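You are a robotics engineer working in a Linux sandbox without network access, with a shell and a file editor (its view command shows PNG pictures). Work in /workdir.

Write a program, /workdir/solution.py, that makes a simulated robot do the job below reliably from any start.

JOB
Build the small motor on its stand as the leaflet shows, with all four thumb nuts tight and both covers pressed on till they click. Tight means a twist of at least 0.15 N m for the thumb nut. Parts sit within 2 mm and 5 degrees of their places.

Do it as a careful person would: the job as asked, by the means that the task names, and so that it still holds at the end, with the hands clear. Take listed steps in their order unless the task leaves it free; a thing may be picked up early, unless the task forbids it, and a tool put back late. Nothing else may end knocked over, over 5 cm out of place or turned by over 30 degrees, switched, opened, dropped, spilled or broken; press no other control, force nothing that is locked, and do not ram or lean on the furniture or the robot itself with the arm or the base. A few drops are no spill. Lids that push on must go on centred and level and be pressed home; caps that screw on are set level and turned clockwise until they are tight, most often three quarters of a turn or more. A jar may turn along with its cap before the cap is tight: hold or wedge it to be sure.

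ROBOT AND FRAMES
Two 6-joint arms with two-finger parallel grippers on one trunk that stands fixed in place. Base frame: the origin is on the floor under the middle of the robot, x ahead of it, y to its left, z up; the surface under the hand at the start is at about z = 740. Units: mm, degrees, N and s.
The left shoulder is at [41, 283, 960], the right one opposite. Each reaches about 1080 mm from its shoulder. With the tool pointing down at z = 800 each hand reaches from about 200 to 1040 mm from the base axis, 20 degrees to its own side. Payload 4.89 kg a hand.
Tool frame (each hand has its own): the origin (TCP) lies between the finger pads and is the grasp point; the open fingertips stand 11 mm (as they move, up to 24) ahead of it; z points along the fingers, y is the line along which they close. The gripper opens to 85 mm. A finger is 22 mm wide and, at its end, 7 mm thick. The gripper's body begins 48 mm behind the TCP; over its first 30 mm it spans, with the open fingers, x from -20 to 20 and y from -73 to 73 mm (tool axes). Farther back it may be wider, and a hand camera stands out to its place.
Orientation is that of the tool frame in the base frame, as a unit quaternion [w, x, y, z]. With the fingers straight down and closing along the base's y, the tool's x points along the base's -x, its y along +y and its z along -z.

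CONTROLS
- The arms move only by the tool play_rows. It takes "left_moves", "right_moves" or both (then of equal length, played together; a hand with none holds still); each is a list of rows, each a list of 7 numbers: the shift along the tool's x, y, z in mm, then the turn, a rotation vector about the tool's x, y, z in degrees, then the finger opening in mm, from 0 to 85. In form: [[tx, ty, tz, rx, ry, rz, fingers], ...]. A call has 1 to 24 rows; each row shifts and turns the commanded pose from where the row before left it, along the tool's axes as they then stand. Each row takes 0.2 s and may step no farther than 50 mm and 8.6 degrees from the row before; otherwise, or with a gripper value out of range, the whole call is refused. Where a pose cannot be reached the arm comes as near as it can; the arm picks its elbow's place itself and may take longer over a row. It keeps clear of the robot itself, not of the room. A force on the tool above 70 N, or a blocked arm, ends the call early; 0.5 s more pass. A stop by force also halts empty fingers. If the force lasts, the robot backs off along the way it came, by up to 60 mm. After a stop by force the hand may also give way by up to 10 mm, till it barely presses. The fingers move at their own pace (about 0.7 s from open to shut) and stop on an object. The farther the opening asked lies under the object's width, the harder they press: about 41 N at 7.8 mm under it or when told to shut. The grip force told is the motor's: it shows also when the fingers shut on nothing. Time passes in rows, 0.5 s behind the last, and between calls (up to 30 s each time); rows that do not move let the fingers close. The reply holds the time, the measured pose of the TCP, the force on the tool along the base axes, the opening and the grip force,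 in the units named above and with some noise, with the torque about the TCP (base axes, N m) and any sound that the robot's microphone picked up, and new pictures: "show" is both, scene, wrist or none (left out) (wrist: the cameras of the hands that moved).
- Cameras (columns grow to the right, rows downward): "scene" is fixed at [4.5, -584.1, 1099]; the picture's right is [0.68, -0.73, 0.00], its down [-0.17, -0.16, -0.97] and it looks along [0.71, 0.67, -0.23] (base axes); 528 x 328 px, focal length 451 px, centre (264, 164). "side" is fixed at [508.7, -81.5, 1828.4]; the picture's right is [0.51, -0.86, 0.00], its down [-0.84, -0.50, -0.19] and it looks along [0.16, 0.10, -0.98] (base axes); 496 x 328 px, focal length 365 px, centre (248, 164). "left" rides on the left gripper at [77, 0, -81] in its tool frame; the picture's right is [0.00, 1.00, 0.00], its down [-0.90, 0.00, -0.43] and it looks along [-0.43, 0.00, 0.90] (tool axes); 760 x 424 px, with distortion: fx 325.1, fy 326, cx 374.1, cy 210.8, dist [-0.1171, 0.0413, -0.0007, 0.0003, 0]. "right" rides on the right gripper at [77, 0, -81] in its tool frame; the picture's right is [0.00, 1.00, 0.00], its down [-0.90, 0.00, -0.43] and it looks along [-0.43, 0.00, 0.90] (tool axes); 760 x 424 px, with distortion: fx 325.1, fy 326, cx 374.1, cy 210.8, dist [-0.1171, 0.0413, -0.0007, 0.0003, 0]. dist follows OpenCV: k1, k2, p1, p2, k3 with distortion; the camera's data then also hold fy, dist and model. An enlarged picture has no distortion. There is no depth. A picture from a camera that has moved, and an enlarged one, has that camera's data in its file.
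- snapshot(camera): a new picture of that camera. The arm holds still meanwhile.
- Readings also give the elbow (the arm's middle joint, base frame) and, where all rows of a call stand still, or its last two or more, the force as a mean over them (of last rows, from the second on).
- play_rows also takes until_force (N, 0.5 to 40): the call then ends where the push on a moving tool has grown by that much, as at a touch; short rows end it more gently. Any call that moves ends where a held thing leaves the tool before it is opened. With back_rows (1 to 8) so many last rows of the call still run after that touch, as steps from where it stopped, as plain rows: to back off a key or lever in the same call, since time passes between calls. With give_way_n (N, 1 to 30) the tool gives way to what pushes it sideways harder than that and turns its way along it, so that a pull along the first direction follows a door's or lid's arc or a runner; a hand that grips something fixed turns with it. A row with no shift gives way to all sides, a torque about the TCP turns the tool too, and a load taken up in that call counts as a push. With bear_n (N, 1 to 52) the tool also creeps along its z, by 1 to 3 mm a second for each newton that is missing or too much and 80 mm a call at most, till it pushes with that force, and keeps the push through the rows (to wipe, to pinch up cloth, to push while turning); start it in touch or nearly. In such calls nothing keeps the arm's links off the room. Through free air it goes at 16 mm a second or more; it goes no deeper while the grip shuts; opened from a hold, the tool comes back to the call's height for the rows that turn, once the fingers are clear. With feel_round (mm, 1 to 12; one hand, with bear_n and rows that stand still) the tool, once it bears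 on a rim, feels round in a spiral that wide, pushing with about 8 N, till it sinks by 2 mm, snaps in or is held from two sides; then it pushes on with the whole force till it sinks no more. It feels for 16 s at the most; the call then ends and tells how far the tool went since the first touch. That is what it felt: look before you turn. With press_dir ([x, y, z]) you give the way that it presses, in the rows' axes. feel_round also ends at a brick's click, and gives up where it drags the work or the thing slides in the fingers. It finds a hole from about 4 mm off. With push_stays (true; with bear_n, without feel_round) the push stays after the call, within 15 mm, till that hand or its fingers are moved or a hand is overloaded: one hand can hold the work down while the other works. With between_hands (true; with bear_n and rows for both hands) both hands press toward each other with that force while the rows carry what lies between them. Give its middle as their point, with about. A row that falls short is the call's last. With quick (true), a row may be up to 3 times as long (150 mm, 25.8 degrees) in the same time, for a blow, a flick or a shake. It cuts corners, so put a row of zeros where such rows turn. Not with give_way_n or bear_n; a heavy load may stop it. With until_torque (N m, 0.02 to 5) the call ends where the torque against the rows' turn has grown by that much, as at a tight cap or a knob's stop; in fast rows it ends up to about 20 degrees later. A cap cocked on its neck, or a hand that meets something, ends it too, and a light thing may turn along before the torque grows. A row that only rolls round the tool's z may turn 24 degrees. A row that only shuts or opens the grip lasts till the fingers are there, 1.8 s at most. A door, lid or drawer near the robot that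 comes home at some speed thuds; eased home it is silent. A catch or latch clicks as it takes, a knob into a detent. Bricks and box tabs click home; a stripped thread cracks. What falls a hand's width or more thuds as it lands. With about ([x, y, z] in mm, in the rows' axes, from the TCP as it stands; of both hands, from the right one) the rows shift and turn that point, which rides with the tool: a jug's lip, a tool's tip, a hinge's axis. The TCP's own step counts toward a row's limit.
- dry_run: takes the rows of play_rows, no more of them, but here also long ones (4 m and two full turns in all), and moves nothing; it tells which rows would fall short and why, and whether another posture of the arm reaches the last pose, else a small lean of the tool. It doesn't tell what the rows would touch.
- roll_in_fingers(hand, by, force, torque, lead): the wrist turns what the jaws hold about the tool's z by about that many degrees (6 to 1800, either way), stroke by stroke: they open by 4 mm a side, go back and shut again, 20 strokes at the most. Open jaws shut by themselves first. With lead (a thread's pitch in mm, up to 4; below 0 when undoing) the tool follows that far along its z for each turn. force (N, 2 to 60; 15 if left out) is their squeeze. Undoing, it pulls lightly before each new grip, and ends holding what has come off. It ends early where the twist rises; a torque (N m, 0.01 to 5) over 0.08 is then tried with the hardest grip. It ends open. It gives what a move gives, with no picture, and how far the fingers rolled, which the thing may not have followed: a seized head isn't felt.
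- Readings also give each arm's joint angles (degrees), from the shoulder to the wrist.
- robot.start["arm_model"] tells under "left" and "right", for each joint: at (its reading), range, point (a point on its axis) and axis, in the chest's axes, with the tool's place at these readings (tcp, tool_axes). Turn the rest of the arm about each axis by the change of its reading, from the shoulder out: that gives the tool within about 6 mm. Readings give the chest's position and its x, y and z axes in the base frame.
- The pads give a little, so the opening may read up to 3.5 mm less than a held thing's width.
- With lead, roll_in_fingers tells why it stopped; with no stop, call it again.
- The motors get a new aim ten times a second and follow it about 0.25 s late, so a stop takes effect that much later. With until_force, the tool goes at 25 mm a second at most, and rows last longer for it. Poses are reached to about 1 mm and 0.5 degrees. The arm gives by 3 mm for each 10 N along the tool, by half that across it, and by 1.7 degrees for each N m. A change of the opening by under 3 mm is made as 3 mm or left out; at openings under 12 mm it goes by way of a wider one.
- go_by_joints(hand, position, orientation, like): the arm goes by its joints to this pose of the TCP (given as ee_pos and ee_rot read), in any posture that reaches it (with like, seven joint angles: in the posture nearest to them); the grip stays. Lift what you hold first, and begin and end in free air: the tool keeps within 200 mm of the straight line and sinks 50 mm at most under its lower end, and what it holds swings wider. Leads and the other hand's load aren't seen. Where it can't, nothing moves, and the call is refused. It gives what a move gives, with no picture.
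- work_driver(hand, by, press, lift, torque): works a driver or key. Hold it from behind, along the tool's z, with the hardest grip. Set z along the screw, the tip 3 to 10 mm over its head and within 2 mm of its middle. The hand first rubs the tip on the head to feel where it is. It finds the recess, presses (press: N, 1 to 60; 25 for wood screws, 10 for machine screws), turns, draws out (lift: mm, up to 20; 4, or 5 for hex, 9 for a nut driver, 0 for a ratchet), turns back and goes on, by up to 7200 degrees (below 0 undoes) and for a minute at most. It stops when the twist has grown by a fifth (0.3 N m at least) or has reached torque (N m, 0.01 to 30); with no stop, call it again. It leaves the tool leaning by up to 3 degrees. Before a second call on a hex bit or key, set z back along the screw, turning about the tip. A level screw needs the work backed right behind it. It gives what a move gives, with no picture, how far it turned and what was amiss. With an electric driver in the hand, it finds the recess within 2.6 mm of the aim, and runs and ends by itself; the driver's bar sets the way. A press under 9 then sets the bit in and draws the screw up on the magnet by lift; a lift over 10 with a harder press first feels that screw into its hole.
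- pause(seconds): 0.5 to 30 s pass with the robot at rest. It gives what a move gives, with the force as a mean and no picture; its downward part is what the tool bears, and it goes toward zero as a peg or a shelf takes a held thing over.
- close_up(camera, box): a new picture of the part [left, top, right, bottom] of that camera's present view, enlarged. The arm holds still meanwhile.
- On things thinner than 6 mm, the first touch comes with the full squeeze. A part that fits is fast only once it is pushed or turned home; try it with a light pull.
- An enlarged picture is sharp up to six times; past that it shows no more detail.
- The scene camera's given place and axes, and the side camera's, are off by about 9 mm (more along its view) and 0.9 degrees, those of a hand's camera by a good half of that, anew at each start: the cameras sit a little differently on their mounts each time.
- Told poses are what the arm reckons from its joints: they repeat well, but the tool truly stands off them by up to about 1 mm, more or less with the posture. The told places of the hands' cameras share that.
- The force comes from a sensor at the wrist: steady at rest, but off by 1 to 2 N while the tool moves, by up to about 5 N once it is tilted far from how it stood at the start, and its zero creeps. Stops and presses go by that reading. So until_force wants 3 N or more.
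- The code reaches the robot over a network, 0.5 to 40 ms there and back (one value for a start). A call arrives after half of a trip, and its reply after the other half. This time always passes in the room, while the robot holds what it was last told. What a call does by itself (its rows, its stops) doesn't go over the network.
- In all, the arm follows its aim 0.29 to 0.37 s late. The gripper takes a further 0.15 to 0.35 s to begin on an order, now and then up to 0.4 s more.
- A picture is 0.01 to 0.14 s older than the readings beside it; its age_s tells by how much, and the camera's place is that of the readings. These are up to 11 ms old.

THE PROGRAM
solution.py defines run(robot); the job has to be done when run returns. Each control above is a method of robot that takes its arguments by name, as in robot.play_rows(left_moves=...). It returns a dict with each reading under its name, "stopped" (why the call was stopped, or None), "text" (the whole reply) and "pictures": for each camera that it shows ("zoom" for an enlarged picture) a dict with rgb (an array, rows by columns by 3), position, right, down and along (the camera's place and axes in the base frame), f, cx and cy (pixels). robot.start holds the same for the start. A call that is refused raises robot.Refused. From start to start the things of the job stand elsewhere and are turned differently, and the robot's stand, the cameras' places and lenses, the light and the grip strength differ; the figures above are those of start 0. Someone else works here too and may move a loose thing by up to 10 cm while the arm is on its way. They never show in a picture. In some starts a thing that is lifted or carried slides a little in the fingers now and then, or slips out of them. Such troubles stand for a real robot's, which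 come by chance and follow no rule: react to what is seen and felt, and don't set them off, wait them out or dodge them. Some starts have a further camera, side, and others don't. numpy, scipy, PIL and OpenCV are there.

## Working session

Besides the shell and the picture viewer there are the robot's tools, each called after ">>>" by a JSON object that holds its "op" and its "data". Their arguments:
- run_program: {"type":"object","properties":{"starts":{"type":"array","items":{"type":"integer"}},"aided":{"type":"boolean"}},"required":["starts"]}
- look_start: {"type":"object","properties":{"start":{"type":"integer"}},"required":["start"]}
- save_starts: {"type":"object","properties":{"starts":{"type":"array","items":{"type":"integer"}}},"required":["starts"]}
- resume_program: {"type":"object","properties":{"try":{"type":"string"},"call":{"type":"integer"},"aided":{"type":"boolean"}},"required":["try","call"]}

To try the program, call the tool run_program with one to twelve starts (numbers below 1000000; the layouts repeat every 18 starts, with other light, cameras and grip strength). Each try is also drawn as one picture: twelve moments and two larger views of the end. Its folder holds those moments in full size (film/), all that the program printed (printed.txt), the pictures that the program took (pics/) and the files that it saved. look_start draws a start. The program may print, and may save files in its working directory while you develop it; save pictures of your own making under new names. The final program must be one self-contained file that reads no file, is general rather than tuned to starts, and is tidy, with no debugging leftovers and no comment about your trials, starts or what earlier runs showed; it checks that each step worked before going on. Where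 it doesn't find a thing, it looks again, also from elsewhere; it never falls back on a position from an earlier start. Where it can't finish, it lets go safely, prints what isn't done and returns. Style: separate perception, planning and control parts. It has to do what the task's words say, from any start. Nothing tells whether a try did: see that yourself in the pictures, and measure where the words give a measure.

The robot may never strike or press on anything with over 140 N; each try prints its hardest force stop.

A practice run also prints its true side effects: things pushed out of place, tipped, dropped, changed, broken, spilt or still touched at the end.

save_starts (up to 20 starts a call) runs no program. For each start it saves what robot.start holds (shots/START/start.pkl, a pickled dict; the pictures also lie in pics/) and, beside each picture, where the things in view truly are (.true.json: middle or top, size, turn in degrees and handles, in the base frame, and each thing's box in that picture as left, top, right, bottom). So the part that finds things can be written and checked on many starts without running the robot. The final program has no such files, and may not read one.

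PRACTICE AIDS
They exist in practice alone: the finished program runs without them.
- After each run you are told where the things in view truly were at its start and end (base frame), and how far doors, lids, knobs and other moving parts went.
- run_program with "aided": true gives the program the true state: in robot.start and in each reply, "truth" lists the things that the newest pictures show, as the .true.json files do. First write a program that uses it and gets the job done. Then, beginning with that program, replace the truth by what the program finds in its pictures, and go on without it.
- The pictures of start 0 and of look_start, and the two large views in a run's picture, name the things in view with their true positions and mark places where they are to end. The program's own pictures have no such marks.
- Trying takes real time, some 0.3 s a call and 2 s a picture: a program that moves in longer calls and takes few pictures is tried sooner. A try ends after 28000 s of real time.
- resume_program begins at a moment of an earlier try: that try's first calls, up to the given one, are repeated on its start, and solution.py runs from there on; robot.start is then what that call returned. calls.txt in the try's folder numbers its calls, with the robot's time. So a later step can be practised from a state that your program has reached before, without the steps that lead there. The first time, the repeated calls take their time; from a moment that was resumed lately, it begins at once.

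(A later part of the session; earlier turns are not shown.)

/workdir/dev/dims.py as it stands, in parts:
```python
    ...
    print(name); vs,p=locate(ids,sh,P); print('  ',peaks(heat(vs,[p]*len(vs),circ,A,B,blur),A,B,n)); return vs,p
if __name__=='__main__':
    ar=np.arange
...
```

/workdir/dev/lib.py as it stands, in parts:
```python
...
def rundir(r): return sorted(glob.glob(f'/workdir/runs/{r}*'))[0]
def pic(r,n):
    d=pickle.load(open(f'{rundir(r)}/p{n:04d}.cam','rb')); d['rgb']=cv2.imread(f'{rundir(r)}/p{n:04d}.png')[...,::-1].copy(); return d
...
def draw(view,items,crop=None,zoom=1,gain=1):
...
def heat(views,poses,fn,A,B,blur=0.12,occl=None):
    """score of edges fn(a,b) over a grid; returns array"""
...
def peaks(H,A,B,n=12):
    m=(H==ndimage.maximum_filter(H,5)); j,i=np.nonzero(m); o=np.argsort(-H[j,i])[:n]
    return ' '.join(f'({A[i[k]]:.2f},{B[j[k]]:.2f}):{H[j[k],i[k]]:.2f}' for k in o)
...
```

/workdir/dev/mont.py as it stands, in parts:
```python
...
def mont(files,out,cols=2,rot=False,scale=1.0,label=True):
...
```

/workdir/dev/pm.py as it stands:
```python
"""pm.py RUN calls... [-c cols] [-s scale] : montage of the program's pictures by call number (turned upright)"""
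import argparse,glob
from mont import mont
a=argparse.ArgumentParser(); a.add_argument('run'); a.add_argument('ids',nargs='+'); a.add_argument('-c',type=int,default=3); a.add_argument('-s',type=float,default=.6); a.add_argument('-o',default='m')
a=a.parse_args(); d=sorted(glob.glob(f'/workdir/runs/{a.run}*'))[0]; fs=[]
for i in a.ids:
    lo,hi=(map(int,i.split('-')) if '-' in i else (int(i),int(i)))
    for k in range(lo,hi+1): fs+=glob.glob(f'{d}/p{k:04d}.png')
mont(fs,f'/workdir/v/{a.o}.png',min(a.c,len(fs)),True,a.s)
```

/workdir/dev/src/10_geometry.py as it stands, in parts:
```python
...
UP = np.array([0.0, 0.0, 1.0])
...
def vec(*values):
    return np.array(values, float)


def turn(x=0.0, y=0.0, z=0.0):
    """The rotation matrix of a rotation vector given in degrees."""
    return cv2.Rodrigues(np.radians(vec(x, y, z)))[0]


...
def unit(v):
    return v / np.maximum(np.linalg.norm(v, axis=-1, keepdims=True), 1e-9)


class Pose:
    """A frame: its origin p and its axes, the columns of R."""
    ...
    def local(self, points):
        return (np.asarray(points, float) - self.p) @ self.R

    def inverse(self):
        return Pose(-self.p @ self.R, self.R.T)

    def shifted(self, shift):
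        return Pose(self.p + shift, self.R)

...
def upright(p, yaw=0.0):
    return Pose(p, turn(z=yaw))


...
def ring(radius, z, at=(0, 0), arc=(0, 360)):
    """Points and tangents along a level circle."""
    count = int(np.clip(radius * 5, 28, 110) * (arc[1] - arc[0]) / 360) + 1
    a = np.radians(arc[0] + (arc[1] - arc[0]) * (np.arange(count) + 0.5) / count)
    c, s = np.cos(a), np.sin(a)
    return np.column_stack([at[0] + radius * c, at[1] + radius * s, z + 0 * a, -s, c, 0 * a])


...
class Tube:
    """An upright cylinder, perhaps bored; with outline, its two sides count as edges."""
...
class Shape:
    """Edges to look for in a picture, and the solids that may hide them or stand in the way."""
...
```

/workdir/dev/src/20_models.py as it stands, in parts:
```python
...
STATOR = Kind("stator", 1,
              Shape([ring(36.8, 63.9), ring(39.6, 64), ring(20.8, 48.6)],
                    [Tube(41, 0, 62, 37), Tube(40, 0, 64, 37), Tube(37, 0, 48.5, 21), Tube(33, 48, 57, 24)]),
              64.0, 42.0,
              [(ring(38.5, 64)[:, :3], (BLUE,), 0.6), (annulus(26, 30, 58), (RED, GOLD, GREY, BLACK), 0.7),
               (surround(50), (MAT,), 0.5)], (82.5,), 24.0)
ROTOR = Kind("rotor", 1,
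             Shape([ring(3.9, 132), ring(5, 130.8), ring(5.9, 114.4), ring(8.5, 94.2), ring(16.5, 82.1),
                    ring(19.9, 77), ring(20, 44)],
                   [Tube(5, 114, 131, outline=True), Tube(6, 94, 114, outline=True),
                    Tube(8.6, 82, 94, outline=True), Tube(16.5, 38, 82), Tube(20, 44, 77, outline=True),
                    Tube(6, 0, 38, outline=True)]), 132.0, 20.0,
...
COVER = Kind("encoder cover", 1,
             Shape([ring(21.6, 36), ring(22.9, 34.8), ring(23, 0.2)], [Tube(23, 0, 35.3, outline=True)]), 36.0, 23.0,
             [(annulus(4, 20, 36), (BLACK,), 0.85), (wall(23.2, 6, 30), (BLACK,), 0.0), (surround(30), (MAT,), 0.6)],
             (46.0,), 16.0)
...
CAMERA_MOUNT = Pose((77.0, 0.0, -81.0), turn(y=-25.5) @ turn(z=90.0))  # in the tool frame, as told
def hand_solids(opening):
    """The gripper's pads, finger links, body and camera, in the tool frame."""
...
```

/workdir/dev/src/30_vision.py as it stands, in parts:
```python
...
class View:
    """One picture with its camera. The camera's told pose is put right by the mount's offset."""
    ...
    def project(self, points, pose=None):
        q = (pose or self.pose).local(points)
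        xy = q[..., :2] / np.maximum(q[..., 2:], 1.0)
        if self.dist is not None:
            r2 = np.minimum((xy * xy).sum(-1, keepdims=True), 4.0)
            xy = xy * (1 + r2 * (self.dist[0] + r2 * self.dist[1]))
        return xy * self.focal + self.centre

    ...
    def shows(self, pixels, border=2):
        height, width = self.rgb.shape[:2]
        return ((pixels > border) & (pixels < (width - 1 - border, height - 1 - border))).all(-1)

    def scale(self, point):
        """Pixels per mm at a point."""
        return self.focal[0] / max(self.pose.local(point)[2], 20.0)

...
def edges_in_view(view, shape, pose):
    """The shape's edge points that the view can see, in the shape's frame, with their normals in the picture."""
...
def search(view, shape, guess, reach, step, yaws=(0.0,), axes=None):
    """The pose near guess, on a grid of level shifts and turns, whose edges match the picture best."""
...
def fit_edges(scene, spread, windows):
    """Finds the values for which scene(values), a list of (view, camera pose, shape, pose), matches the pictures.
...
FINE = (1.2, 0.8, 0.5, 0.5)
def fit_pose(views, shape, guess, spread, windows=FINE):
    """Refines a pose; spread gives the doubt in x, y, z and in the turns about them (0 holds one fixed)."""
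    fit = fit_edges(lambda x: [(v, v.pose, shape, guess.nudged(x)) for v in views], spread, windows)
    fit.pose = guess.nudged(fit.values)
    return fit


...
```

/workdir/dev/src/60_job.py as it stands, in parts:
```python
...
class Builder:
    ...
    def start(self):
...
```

View /workdir/v/m.png

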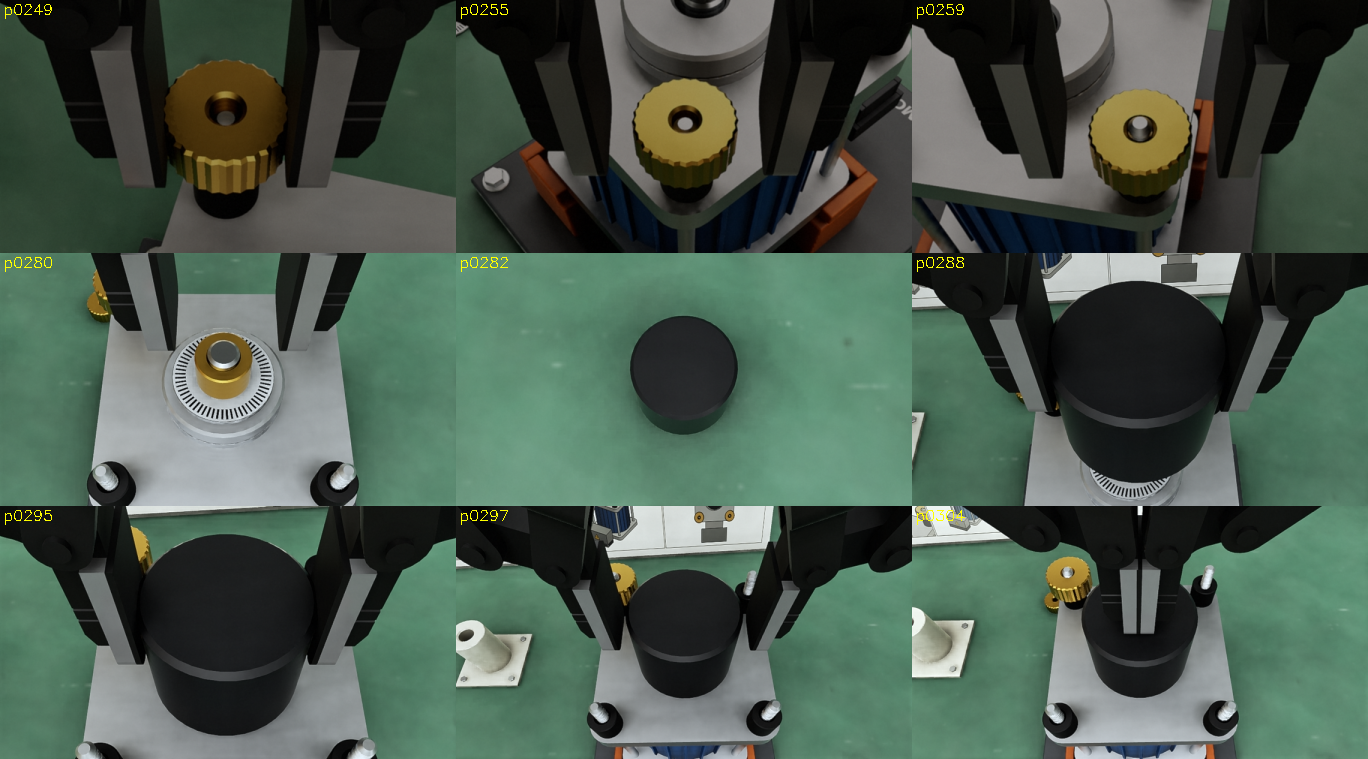

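```bash
cd /workdir
ls runs/002_start0/pics runs/003_start0/pics runs/005_start0/pics runs/006_start0/pics | grep png | tr '\n' ' ' | cut -c1-1500; python3 - <<'E'
import pickle,glob,numpy as np
for s in range(18):
    d=pickle.load(open(f'/workdir/shots/{s}/start.pkl','rb'))
    m=d['arm_model']
    if s==0: print(m['left'], [k for k in d])
    print(s,d['chest position'],np.round(d['chest axes'][0],4), 'side' in d['pictures'])
E
grep -h -i -E "TROUBLE|left the tool|side effects" runs/0{09,10,11,12}*/{log,printed}.txt 2>/dev/null | cut -c1-200
```

```text
000_left.png 000_right.png 000_scene.png 000_side.png 001_zoom.png 002_right.png 003_right.png 004_zoom.png 005_zoom.png 006_zoom.png 007_zoom.png 000_left.png 000_right.png 000_scene.png 000_side.png 001_right.png 002_zoom.png 003_zoom.png 004_zoom.png 005_zoom.png 006_zoom.png 007_zoom.png 009_left.png 011_zoom.png 012_zoom.png 013_left.png 014_zoom.png 015_left.png 016_zoom.png 019_left.png 020_zoom.png 021_left.png 023_zoom.png 024_zoom.png 025_zoom.png 026_zoom.png 000_left.png 000_right.png 000_scene.png 000_side.png 002_left.png 005_left.png 008_left.png 010_left.png 013_left.png 017_left.png 039_zoom.png 041_zoom.png 044_zoom.png 061_right.png 064_right.png 000_left.png 000_right.png 000_scene.png 000_side.png 
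{'at': [7.87, -1.25, 0.0, 100.47, 99.13, 89.95, 7.96], 'range': [[-170.0, 170.0], [-95.0, 112.0], [0.0, 0.0], [2.0, 164.0], [-66.0, 273.0], [-170.0, 170.0], [-175.0, 175.0]], 'point': [[60.0, 420.0, 0.0], [41.1, 283.3, 0.0], [41.1, 283.3, 0.0], [49.9, 414.3, 424.9], [433.2, 361.3, 362.1], [415.8, 235.5, 362.1], [514.7, 221.8, 261.9]], 'axis': [[0.0, 0.0, -1.0], [0.137, 0.9906, 0.0], [0.0, 0.0, 0.0], [0.137, 0.9906, 0.0], [-0.137, -0.9906, 0.0], [0.9906, -0.137, -0.0016], [0.0017, 0.0007, 1.0]], 'slides': [False, False, False, False, False, False, False], 'tcp': [514.4, 221.7, 119.9], 'tool_axes': [[-1.0, -0.0015, 0.0017], [-0.0015, 1.0, -0.0007], [-0.0017, -0.0007, -1.0]]} ['stopped', 'text', 't', 'left_ee_pos', 'left_ee_rot', 'left_ft_force', 'left_wrist_torque', 'left_width', 'left_grasp_force', 'left_joint angles', 'left_elbow', 'right_ee_pos', 'right_ee_rot', 'right_ft_force', 'right_wrist_torque', 'right_width', 'right_grasp_force', 'right_joint angles', 'right_elbow', 'chest position', 'chest axes', 'pictures', 'arm_model']
0 [0.1, -0.1, 960.1] [ 1.e+00 -2.e-04  0.e+00] True
1 [0.1, -0.1, 960.1] [ 1.e+00 -2.e-04  0.e+00] True
2 [-0.1, -0.0, 959.9] [1. 0. 0.] True
3 [0.1, -0.0, 960.1] [ 1.e+00 -2.e-04  0.e+00] True
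4 [0.1, 0.0, 959.9] [ 1.e+00 -2.e-04  0.e+00] True
5 [-0.1, 0.0, 960.0] [ 1.e+00 -2.e-04  0.e+00] True
6 [0.1, 0.0, 960.1] [ 1.e+00 -2.e-04  0.e+00] True
7 [-0.1, -0.0, 959.8] [ 1.e+00 -2.e-04  0.e+00] True
8 [-0.1, 0.1, 959.9] [1. 0. 0.] True
9 [0.1, -0.1, 959.8] [ 1.e+00 -2.e-04  0.e+00] True
10 [0.0, 0.1, 960.0] [ 1.e+00 -2.e-04  0.e+00] True
11 [-0.1, 0.1, 960.1] [ 1.e+00 -2.e-04  0.e+00] True
12 [-0.1, -0.1, 960.1] [ 1.e+00 -2.e-04  0.e+00] True
13 [-0.2, -0.0, 959.9] [ 1.e+00 -2.e-04  0.e+00] True
14 [0.1, -0.0, 960.1] [ 1.e+00 -2.e-04  0.e+00] True
15 [0.1, -0.1, 960.1] [ 1.e+00 -2.e-04  0.e+00] True
16 [-0.2, 0.2, 960.1] [ 1.e+00 -2.e-04  0.e+00] True
17 [-0.2, 0.3, 960.1] [ 1.e+00 -2.e-04  0.e+00] True
[71] TROUBLE the fingers missed it
[78] TROUBLE it slipped out of the fingers
[87] TROUBLE it slipped out of the fingers
```

```bash
cd /workdir && python3 - <<'E'
import cv2,numpy as np,glob
ims=[cv2.imread(f'runs/002_start0/pics/00{k}_zoom.png') for k in (4,5,6,7)]
print([i.shape for i in ims])
ims=[cv2.rotate(i,cv2.ROTATE_180) for i in ims]
cv2.imwrite('v/m.png',np.vstack([np.hstack(ims[:2]),np.hstack(ims[2:])]))
E
grep -c . runs/01{0,1,2}*/log.txt; grep -B4 -A3 "slipped" runs/01*/log.txt | cut -c1-220
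```

```text
[(422, 760, 3), (422, 760, 3), (422, 760, 3), (422, 760, 3)]
runs/010_start0/log.txt:37
runs/011_start0/log.txt:9
runs/012_start0/log.txt:10
runs/010_start0/log.txt-[73] on bench <[620.13 279.63 739.5 ] r[  0.     0.   173.27]> 0.79 234
runs/010_start0/log.txt-[75] down None [-0.57 -0.13  0.42] [0.2 0.1 0.2]
runs/010_start0/log.txt-[76] shut 20.00 40.00 [-0.1 -0.4 -0.2] [-0.37  0.17  0.52]
runs/010_start0/log.txt-[77] held [ 0.36 -0.05  0.01  0.    0.45 -0.6 ] 0.63 230
runs/010_start0/log.txt:[78] TROUBLE it slipped out of the fingers
runs/010_start0/log.txt-[80] parts ((capacitor [728. 310.] 0.88) (terminal box lid [638. 356.] 0.83) (rotor [570. 223.] 0.77) (terminal block [617. 285.] 0.92)) missing ()
runs/010_start0/log.txt-[80] plan terminal block left lean 0.00 width 20.00 <[616.78 285.44 781.12] r[ 0.   -0.   85.44]> <[678.28  85.85 822.52] r[0.   0.   0.05]> 13.59
runs/010_start0/log.txt-[82] on bench <[616.21 285.12 739.5 ] r[ 0.    0.   -3.09]> 0.77 235
runs/010_start0/log.txt-[84] down None [ 0.42 -0.46 -0.31] [ 0.4 -0.4  0.1]
runs/010_start0/log.txt-[85] shut 20.00 41.40 [-0.3 -0.3  0.2] [ 0.42 -0.46 -0.21]
runs/010_start0/log.txt-[86] held [-0.38  0.02  0.03  0.    0.34 -1.07] 0.72 207
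runs/010_start0/log.txt:[87] TROUBLE it slipped out of the fingers
runs/010_start0/log.txt-[89] parts ((capacitor [727. 310.] 0.96) (terminal box lid [638. 355.] 0.82) (rotor [570. 223.] 0.76)) missing (terminal block)
runs/010_start0/log.txt-[89] Traceback (most recent call last):
runs/010_start0/log.txt-  File "solution.py", line 1341, in run
```

View /workdir/v/m.png

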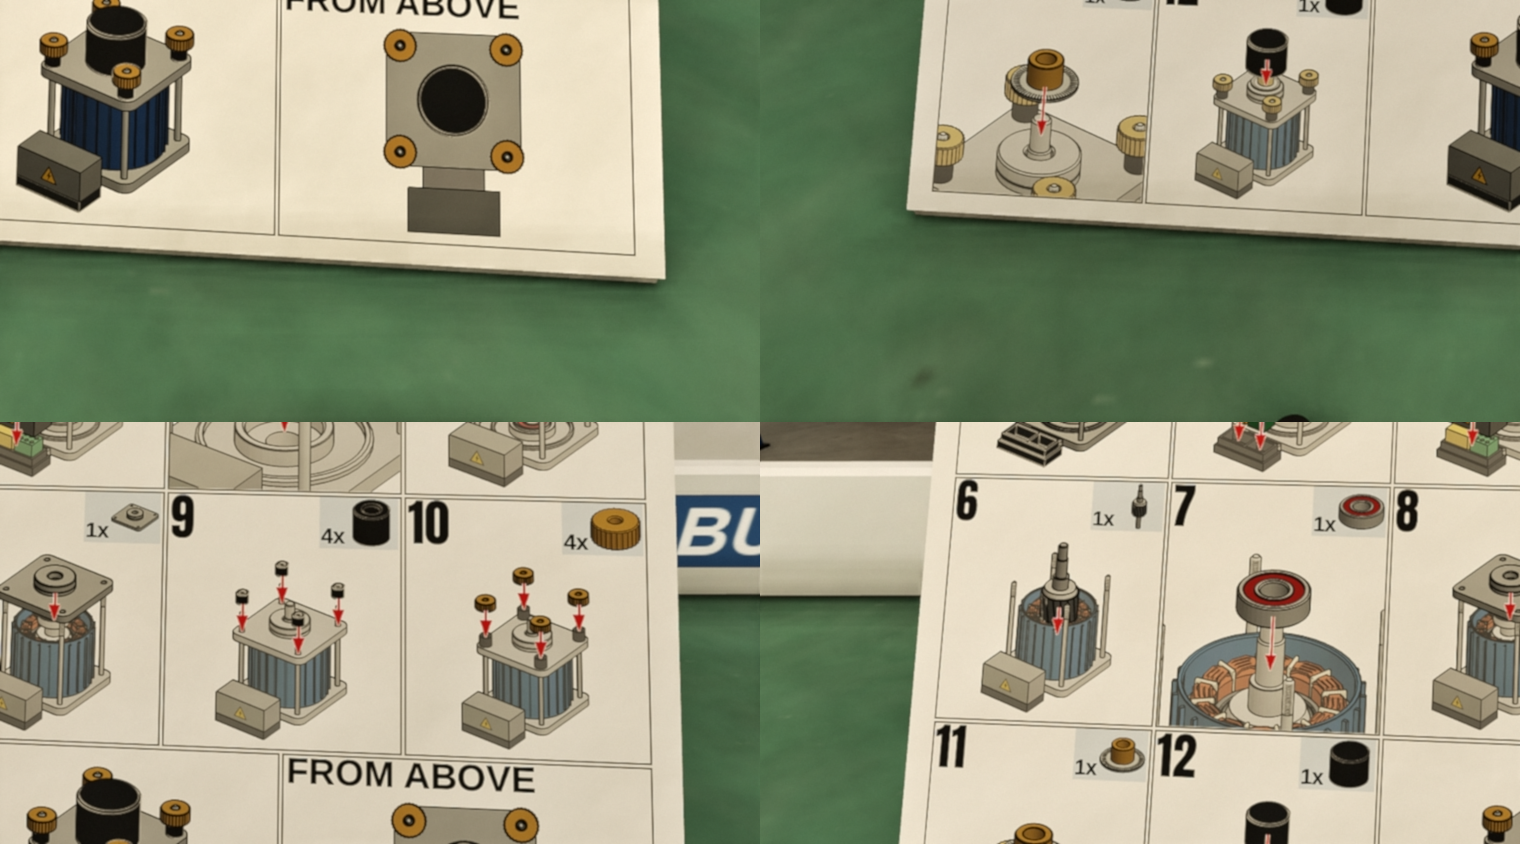

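```bash
cd /workdir && grep -n "capacitor" runs/01[3-6]*/log.txt | grep -E "plan|over" | cut -c1-200; python3 - <<'E'
import cv2,numpy as np,glob
from sys import path; path.insert(0,'dev')
from mont import mont
fs=['runs/016_start1/p0050.png','runs/016_start1/p0054.png','runs/016_start1/p0067.png']+sorted(glob.glob('runs/013_start1/p004[4-9].png')+glob.glob('runs/013_start1/p005*.png')+glob.glob('runs/013_start1/p006[01].png'))[:6]
mont(fs,'v/m.png',3,True,.6)
E
```

```text
runs/013_start1/log.txt:7:[29] parts ((terminal box lid [616. 384.] 0.88) (bearing [723. 294.] 0.52) (stator [901. 453.] 0.66) (rotor [772. 475.] 0.67) (thumb nut [891. 223.] 0.69) (thumb nut [729. 21
runs/013_start1/log.txt:24:[45] plan capacitor left lean 0.00 width 18.00 <[611.96   3.12 779.39] r[ 0.   0.  74.1]> <[677.2  110.23 821.3 ] r[ 0.    0.   89.96]> 18.20
runs/013_start1/log.txt:31:[54] CHECKPOINT over capacitor real 212.15 cpu 20.58
runs/013_start2/log.txt:7:[29] parts ((terminal box lid [620. 378.] 0.79) (terminal block [687. 313.] 0.87) (rotor [603. 514.] 0.72) (spacer sleeve [647. 265.] 0.75) (stator [839. 521.] 0.80) (bearing
runs/016_start1/log.txt:7:[29] missing () <[819.77 288.84 740.  ] r[ 0.    0.   -0.06]> parts ((terminal box lid [617. 384.] 0.87) (terminal block [586. 112.] 0.91) (bearing [724. 294.] 0.51) (stator 
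runs/016_start1/log.txt:25:[48] plan capacitor left lean 0.00 width 18.00 <[612.18   2.63 779.39] r[ 0.    0.   73.86]> <[677.32 110.22 820.57] r[ 0.    0.   89.98]> 20.04
runs/016_start1/log.txt:32:[57] CHECKPOINT over capacitor real 226.94 cpu 22.03
runs/016_start10/log.txt:7:[29] missing (thumb nut) <[769.62 238.85 740.  ] r[ 0.    0.   -0.08]> parts ((terminal box lid [496. 335.] 1.00) (capacitor [647. 351.] 0.71) (terminal block [494. 131.] 0.
runs/016_start13/log.txt:7:[29] missing (thumb nut) <[821.18 289.56 740.  ] r[ 0.    0.   -0.08]> parts ((stator [662. 456.] 0.76) (bearing [631. 281.] 0.84) (terminal block [632. 336.] 0.90) (thumb n
runs/016_start3/log.txt:7:[29] missing (thumb nut) <[821.96 240.12 740.  ] r[ 0.    0.   -0.06]> parts ((terminal block [597. 383.] 0.85) (terminal box lid [616. 323.] 0.75) (stator [715. 445.] 0.60) 
runs/016_start5/log.txt:7:[29] missing (encoder cover) <[869.37 291.48 740.  ] r[ 0.    0.   -0.02]> parts ((terminal box lid [769. 209.] 0.82) (capacitor [744. 270.] 0.96) (bearing [626. 222.] 0.91) 
```

View /workdir/v/m.png

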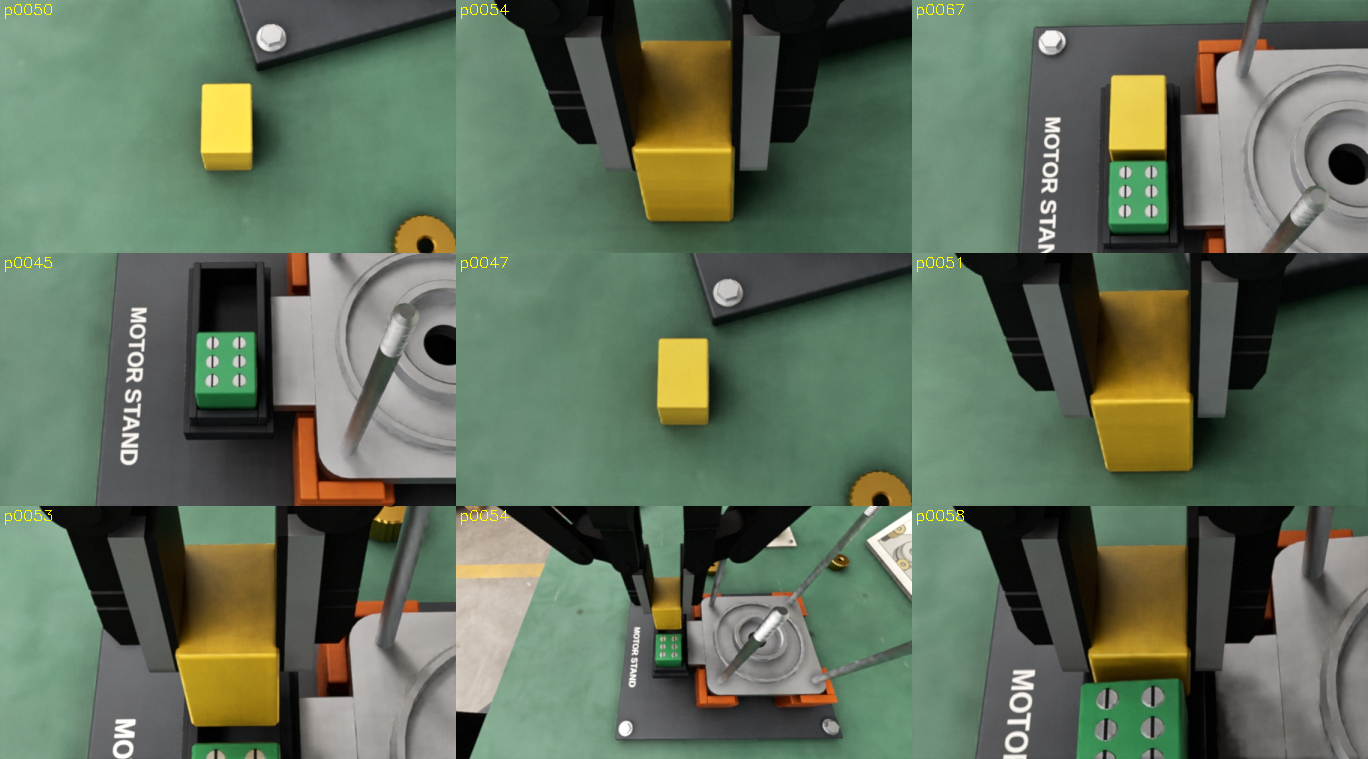

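```bash
cd /workdir && cat > dev/t_cap.py <<'E'
from lib import *
T={'016_start1':(612,3,74),'016_start10':(647,354,-33),'016_start13':(575,-48,-56),'016_start3':(582,-96,-137),'016_start5':(744,269,-108),'013_start2':(878,391,130),'009_start0':(727,309,-89)}
out=[]
for r,(x,y,yaw) in T.items():
    pose=upright((x,y,753),yaw)
    for f in sorted(glob.glob(f'/workdir/runs/{r}/p00[0-4]*.cam')):
        v=View(pic(r,int(f[-8:-4]))); u=v.project(pose.p); e=unit(pose.local(v.pose.p))
        if v.shows(u,30) and abs(e[1])>.3 and v.pose.local(pose.p)[2]>0:
            h=int(26*v.scale(pose.p)); c=cv2.getRectSubPix(v.rgb,(2*h,2*h),tuple(map(float,u)))
            c=cv2.resize(c[::-1,::-1,::-1],(170,170),interpolation=cv2.INTER_CUBIC).copy()
            cv2.putText(c,f'{r[4:]} y{e[1]:+.2f}',(2,12),0,.42,(255,255,255)); out.append((e[1],c))
out=[c for _,c in sorted(out,key=lambda t:t[0])]
while len(out)%7: out.append(out[0]*0)
cv2.imwrite('/workdir/v/m.png',np.vstack([np.hstack(out[i:i+7]) for i in range(0,len(out),7)]))
E
cd dev && python3 t_cap.py
```

```text
(no output)
```

View /workdir/v/m.png

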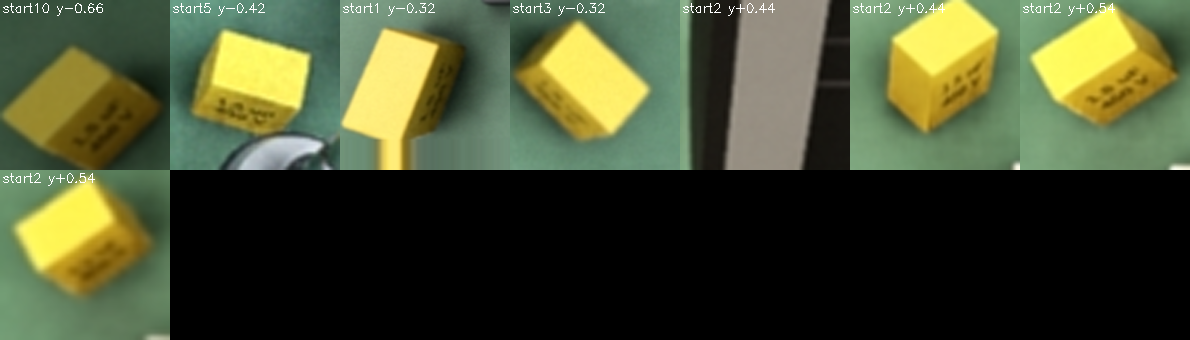

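```bash
cd /workdir && cat >> dev/lib.py <<'E'
import re
def mounts(r):
    o={}
    for l in open(f'{rundir(r)}/log.txt'):
        m=re.search(r'joint (\w+) <\[(.*?)\] r\[(.*?)\]> \S+ <\[(.*?)\] r\[(.*?)\]>',l)
        if m:
            v=[np.array(g.split(),float) for g in m.groups()[1:]]; o[m[1]]=(Pose(v[0],turn(*v[1])),Pose(v[2],turn(*v[3])))
    return o
def vw(r,n,mount,w=85):
    v=View(pic(r,n),mount); v.tool=v.told@CAMERA_MOUNT.inverse(); v.screens=[(Shape([],hand_solids(w)[:8]),v.tool)]; return v
E
cat > dev/t_mod.py <<'E'
from lib import *
ims=[]
for r,ns,p in (('016_start10',(53,55),(784.6,462.7)),('016_start3',(51,53),(714.8,444.9)),('016_start13',(57,59),(662.6,455.6))):
    m,st=mounts(r)['left']; vs=[vw(r,n,m) for n in ns]
    pose=upright((*p,st.p[2]-44.4))
    top=Shape([ring(36.8,63.9),ring(39.6,64)],STATOR.shape.solids)
    f=fit_pose(vs,top,pose,(2,2,2,0,0,0),(2,)+FINE); print(r,f.values,f.support)
    A=np.arange(18,43,.1);B=np.arange(44,67,.25)
    H=heat(vs,[f.pose]*2,circ,A,B); print(peaks(H,A,B))
    ims.append(draw(vs[1],[(STATOR.shape,f.pose)],20,1.6,1.6)[::-1,::-1][:560,:560])
m=mounts('016_start10')['right'][0]
vs=[vw('017',n,m,w) for n,w in ((282,60),(286,47))]
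pose=upright((694.78,-400.52,740.42))
for v in vs:
    f=fit_pose([v],COVER.shape,pose,(2,2,0,0,0,0),(2,)+FINE); print(f.values,f.support)
A=np.arange(19,25,.05);B=np.arange(32,39,.1)
H=heat(vs,[f.pose]*2,circ,A,B); print(peaks(H,A,B))
ims2=[draw(v,[(COVER.shape,f.pose)],20,z,1.8)[::-1,::-1][:560,:560] for v,z in zip(vs,(2.4,1.5))]
pad=lambda i:np.pad(i,((0,560-i.shape[0]),(0,560-i.shape[1]),(0,0)))
cv2.imwrite('/workdir/v/m.png',np.vstack([np.hstack([pad(i) for i in ims[:2]]),np.hstack([pad(i) for i in ims2])]))
E
cd dev && python3 t_mod.py
```

```text
016_start10 [ 0.3   0.18 -0.93  0.    0.    0.  ] 0.9319371727748691
(36.80,63.75):0.85 (20.40,46.75):0.76 (21.00,45.75):0.75 (23.70,57.25):0.74 (21.00,48.00):0.74 (32.60,57.50):0.74 (39.60,64.00):0.72 (24.40,56.25):0.68 (23.20,48.25):0.66 (24.70,54.75):0.65 (24.30,44.50):0.64 (31.90,49.25):0.64
016_start3 [ 0.47  0.07 -1.53  0.    0.    0.  ] 0.7397260273972602
(37.00,63.50):0.86 (32.80,57.25):0.78 (20.00,47.25):0.77 (23.70,57.00):0.77 (20.30,48.50):0.75 (20.60,49.00):0.74 (39.90,63.75):0.74 (37.00,66.25):0.72 (36.30,66.25):0.72 (33.90,55.50):0.71 (21.80,44.00):0.70 (32.20,52.25):0.69
016_start13 [ 0.22  0.05 -0.79  0.    0.    0.  ] 0.8471177944862155
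(36.90,63.75):0.89 (39.60,64.00):0.80 (20.20,47.25):0.79 (20.70,46.25):0.79 (32.40,57.50):0.78 (20.60,48.00):0.78 (23.70,57.50):0.77 (31.90,57.00):0.75 (37.40,66.00):0.74 (34.00,54.25):0.72 (23.00,48.50):0.71 (23.20,59.00):0.71
[-0.03 -0.03  0.    0.    0.    0.  ] 0.5
[ 0.37 -0.22  0.    0.    0.    0.  ] 0.49523809523809526
(23.40,35.20):0.76 (21.80,36.80):0.64 (24.95,38.30):0.22 (20.30,33.80):0.17 (20.05,33.40):0.17 (24.95,35.80):0.16 (19.60,32.60):0.16 (19.20,32.00):0.16 (24.95,36.50):0.15 (19.60,34.90):0.10 (19.75,34.80):0.10 (19.70,34.50):0.10
```

View /workdir/v/m.png

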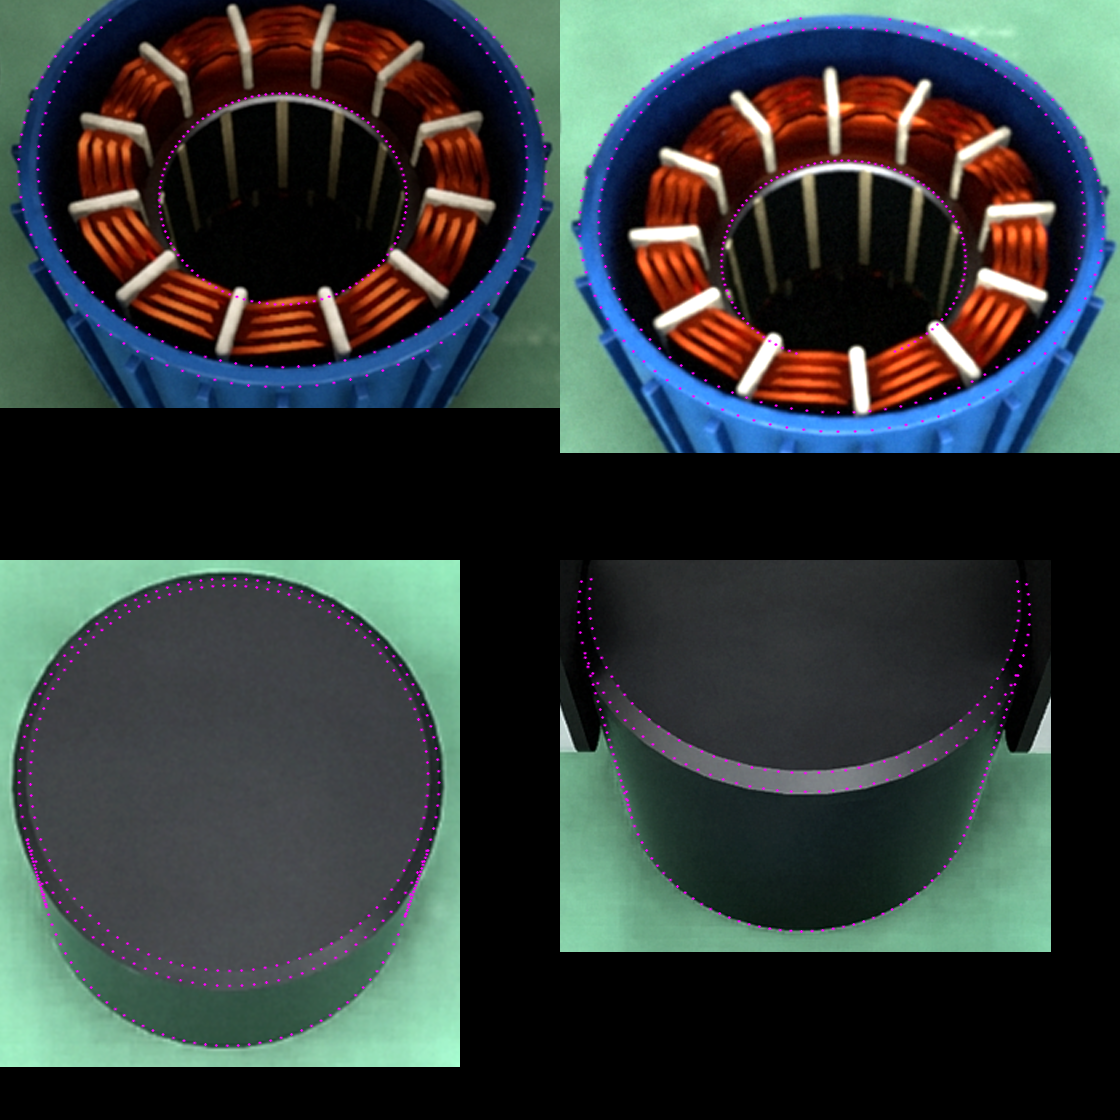

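```bash
cd /workdir && cat > dev/t_mod2.py <<'E'
from lib import *
def refine(kind,insts,rings,windows=(1.5,1.0,0.7,0.5,0.5)):
    n=len(insts)
    def scene(x):
        o=[]
        for i,(vs,pose) in enumerate(insts):
            P=pose.shifted(vec(x[2*i],x[2*i+1],0))
            for j,(r,z) in enumerate(rings):
                dr,dz=x[2*n+2*j:2*n+2*j+2]; s=1+dr/r
                for v in vs:
                    if (i,j,id(v)) not in ok: ok[i,j,id(v)]=len(edges_in_view(v,shapes[j],P)[0])>5
                    if ok[i,j,id(v)]: o.append((v,v.pose,shapes[j],Pose(P.p+UP*dz,P.R@np.diag([s,s,1]))))
        return o
    ok={}; solids=[(Tube(s.radius-.8,s.low,s.high-1,s.bore+.8*bool(s.bore)) if isinstance(s,Tube) else s) for s in kind.shape.solids]
    shapes=[Shape([ring(r,z)],solids) for r,z in rings]
    f=fit_edges(scene,[2]*(2*n)+[1,1.5]*len(rings),windows)
    print(kind.name,f.support,f.values[:2*n]); 
    out=[(round(r+f.values[2*n+2*j],2),round(z+f.values[2*n+2*j+1],2)) for j,(r,z) in enumerate(rings)]
    for j,(r,z) in enumerate(out):
        sup=[fit_pose([v],Shape([ring(r,z)],solids),pose.shifted(vec(*f.values[2*i:2*i+2],0)),(.01,0,0,0,0,0),(.5,)).support for i,(vs,pose) in enumerate(insts) for v in vs]
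        print('  ',rings[j],'->',(float(r),float(z)),np.round(sup,2))
def inst(r,side,ns,p,yaw=0,src=None):
    m,st=mounts(src or r)[side]; return ([vw(r,n,m,w) for n,w in ns],upright((*p,st.p[2]-44.4),yaw))
if __name__=='__main__':
    refine(STATOR,[inst('016_start10','left',((59,85),(61,85),(67,83)),(784.9,462.9)),inst('016_start3','left',((51,85),(53,85)),(715.2,445)),inst('016_start13','left',((57,85),(59,85)),(662.8,455.7))],[(36.9,62.8),(39.7,63),(20.3,46.3),(20.9,47)])
    refine(COVER,[inst('017','right',((282,60),(286,47)),(695,-400.6),src='016_start10')],[(21.9,36.6),(23.4,35.1),(23.4,0.2)])
    refine(ROTOR,[inst('016_start10','left',((81,24),),(667.78,209.9))],[(3.9,132),(5,130.8),(5.9,114.4),(8.5,94.2),(16.5,82.1),(19.9,77),(20,44)])
E
cd dev && python3 t_mod2.py; cd ..; python3 dev/pm.py 016_start10 81 85 87 127 129 130 151 153 171 -c 3 -s 0.6
```

```text
stator 0.7068707991038088 [ 0.46  0.06 -0.38 -0.19  0.32 -0.03]
   (36.9, 62.8) -> (36.99, 62.45) [0.84 0.99 0.98 0.55 1.   0.98 0.93]
   (39.7, 63) -> (39.71, 62.76) [0.86 0.93 0.84 0.42 0.86 0.87 0.88]
   (20.3, 46.3) -> (20.38, 45.72) [0.41 0.7  0.64 0.61 0.53 0.56 0.68]
   (20.9, 47) -> (20.9, 47.0) [0.51 0.65 0.48 0.37 0.61 0.63 0.61]
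encoder cover 0.6911111111111111 [ 0.24 -0.02]
   (21.9, 36.6) -> (22.41, 37.85) [0.29 0.55]
   (23.4, 35.1) -> (23.45, 35.12) [1.   0.79]
   (23.4, 0.2) -> (23.46, 1.33) [0.79 0.74]
rotor 0.8515151515151516 [ 0.09 -0.02]
   (3.9, 132) -> (3.84, 132.01) [0.93]
   (5, 130.8) -> (4.97, 130.76) [0.83]
   (5.9, 114.4) -> (5.93, 114.82) [0.68]
   (8.5, 94.2) -> (8.51, 93.76) [0.79]
   (16.5, 82.1) -> (16.58, 81.8) [0.89]
   (19.9, 77) -> (20.06, 75.68) [0.84]
   (20, 44) -> (19.73, 45.47) [0.86]
```

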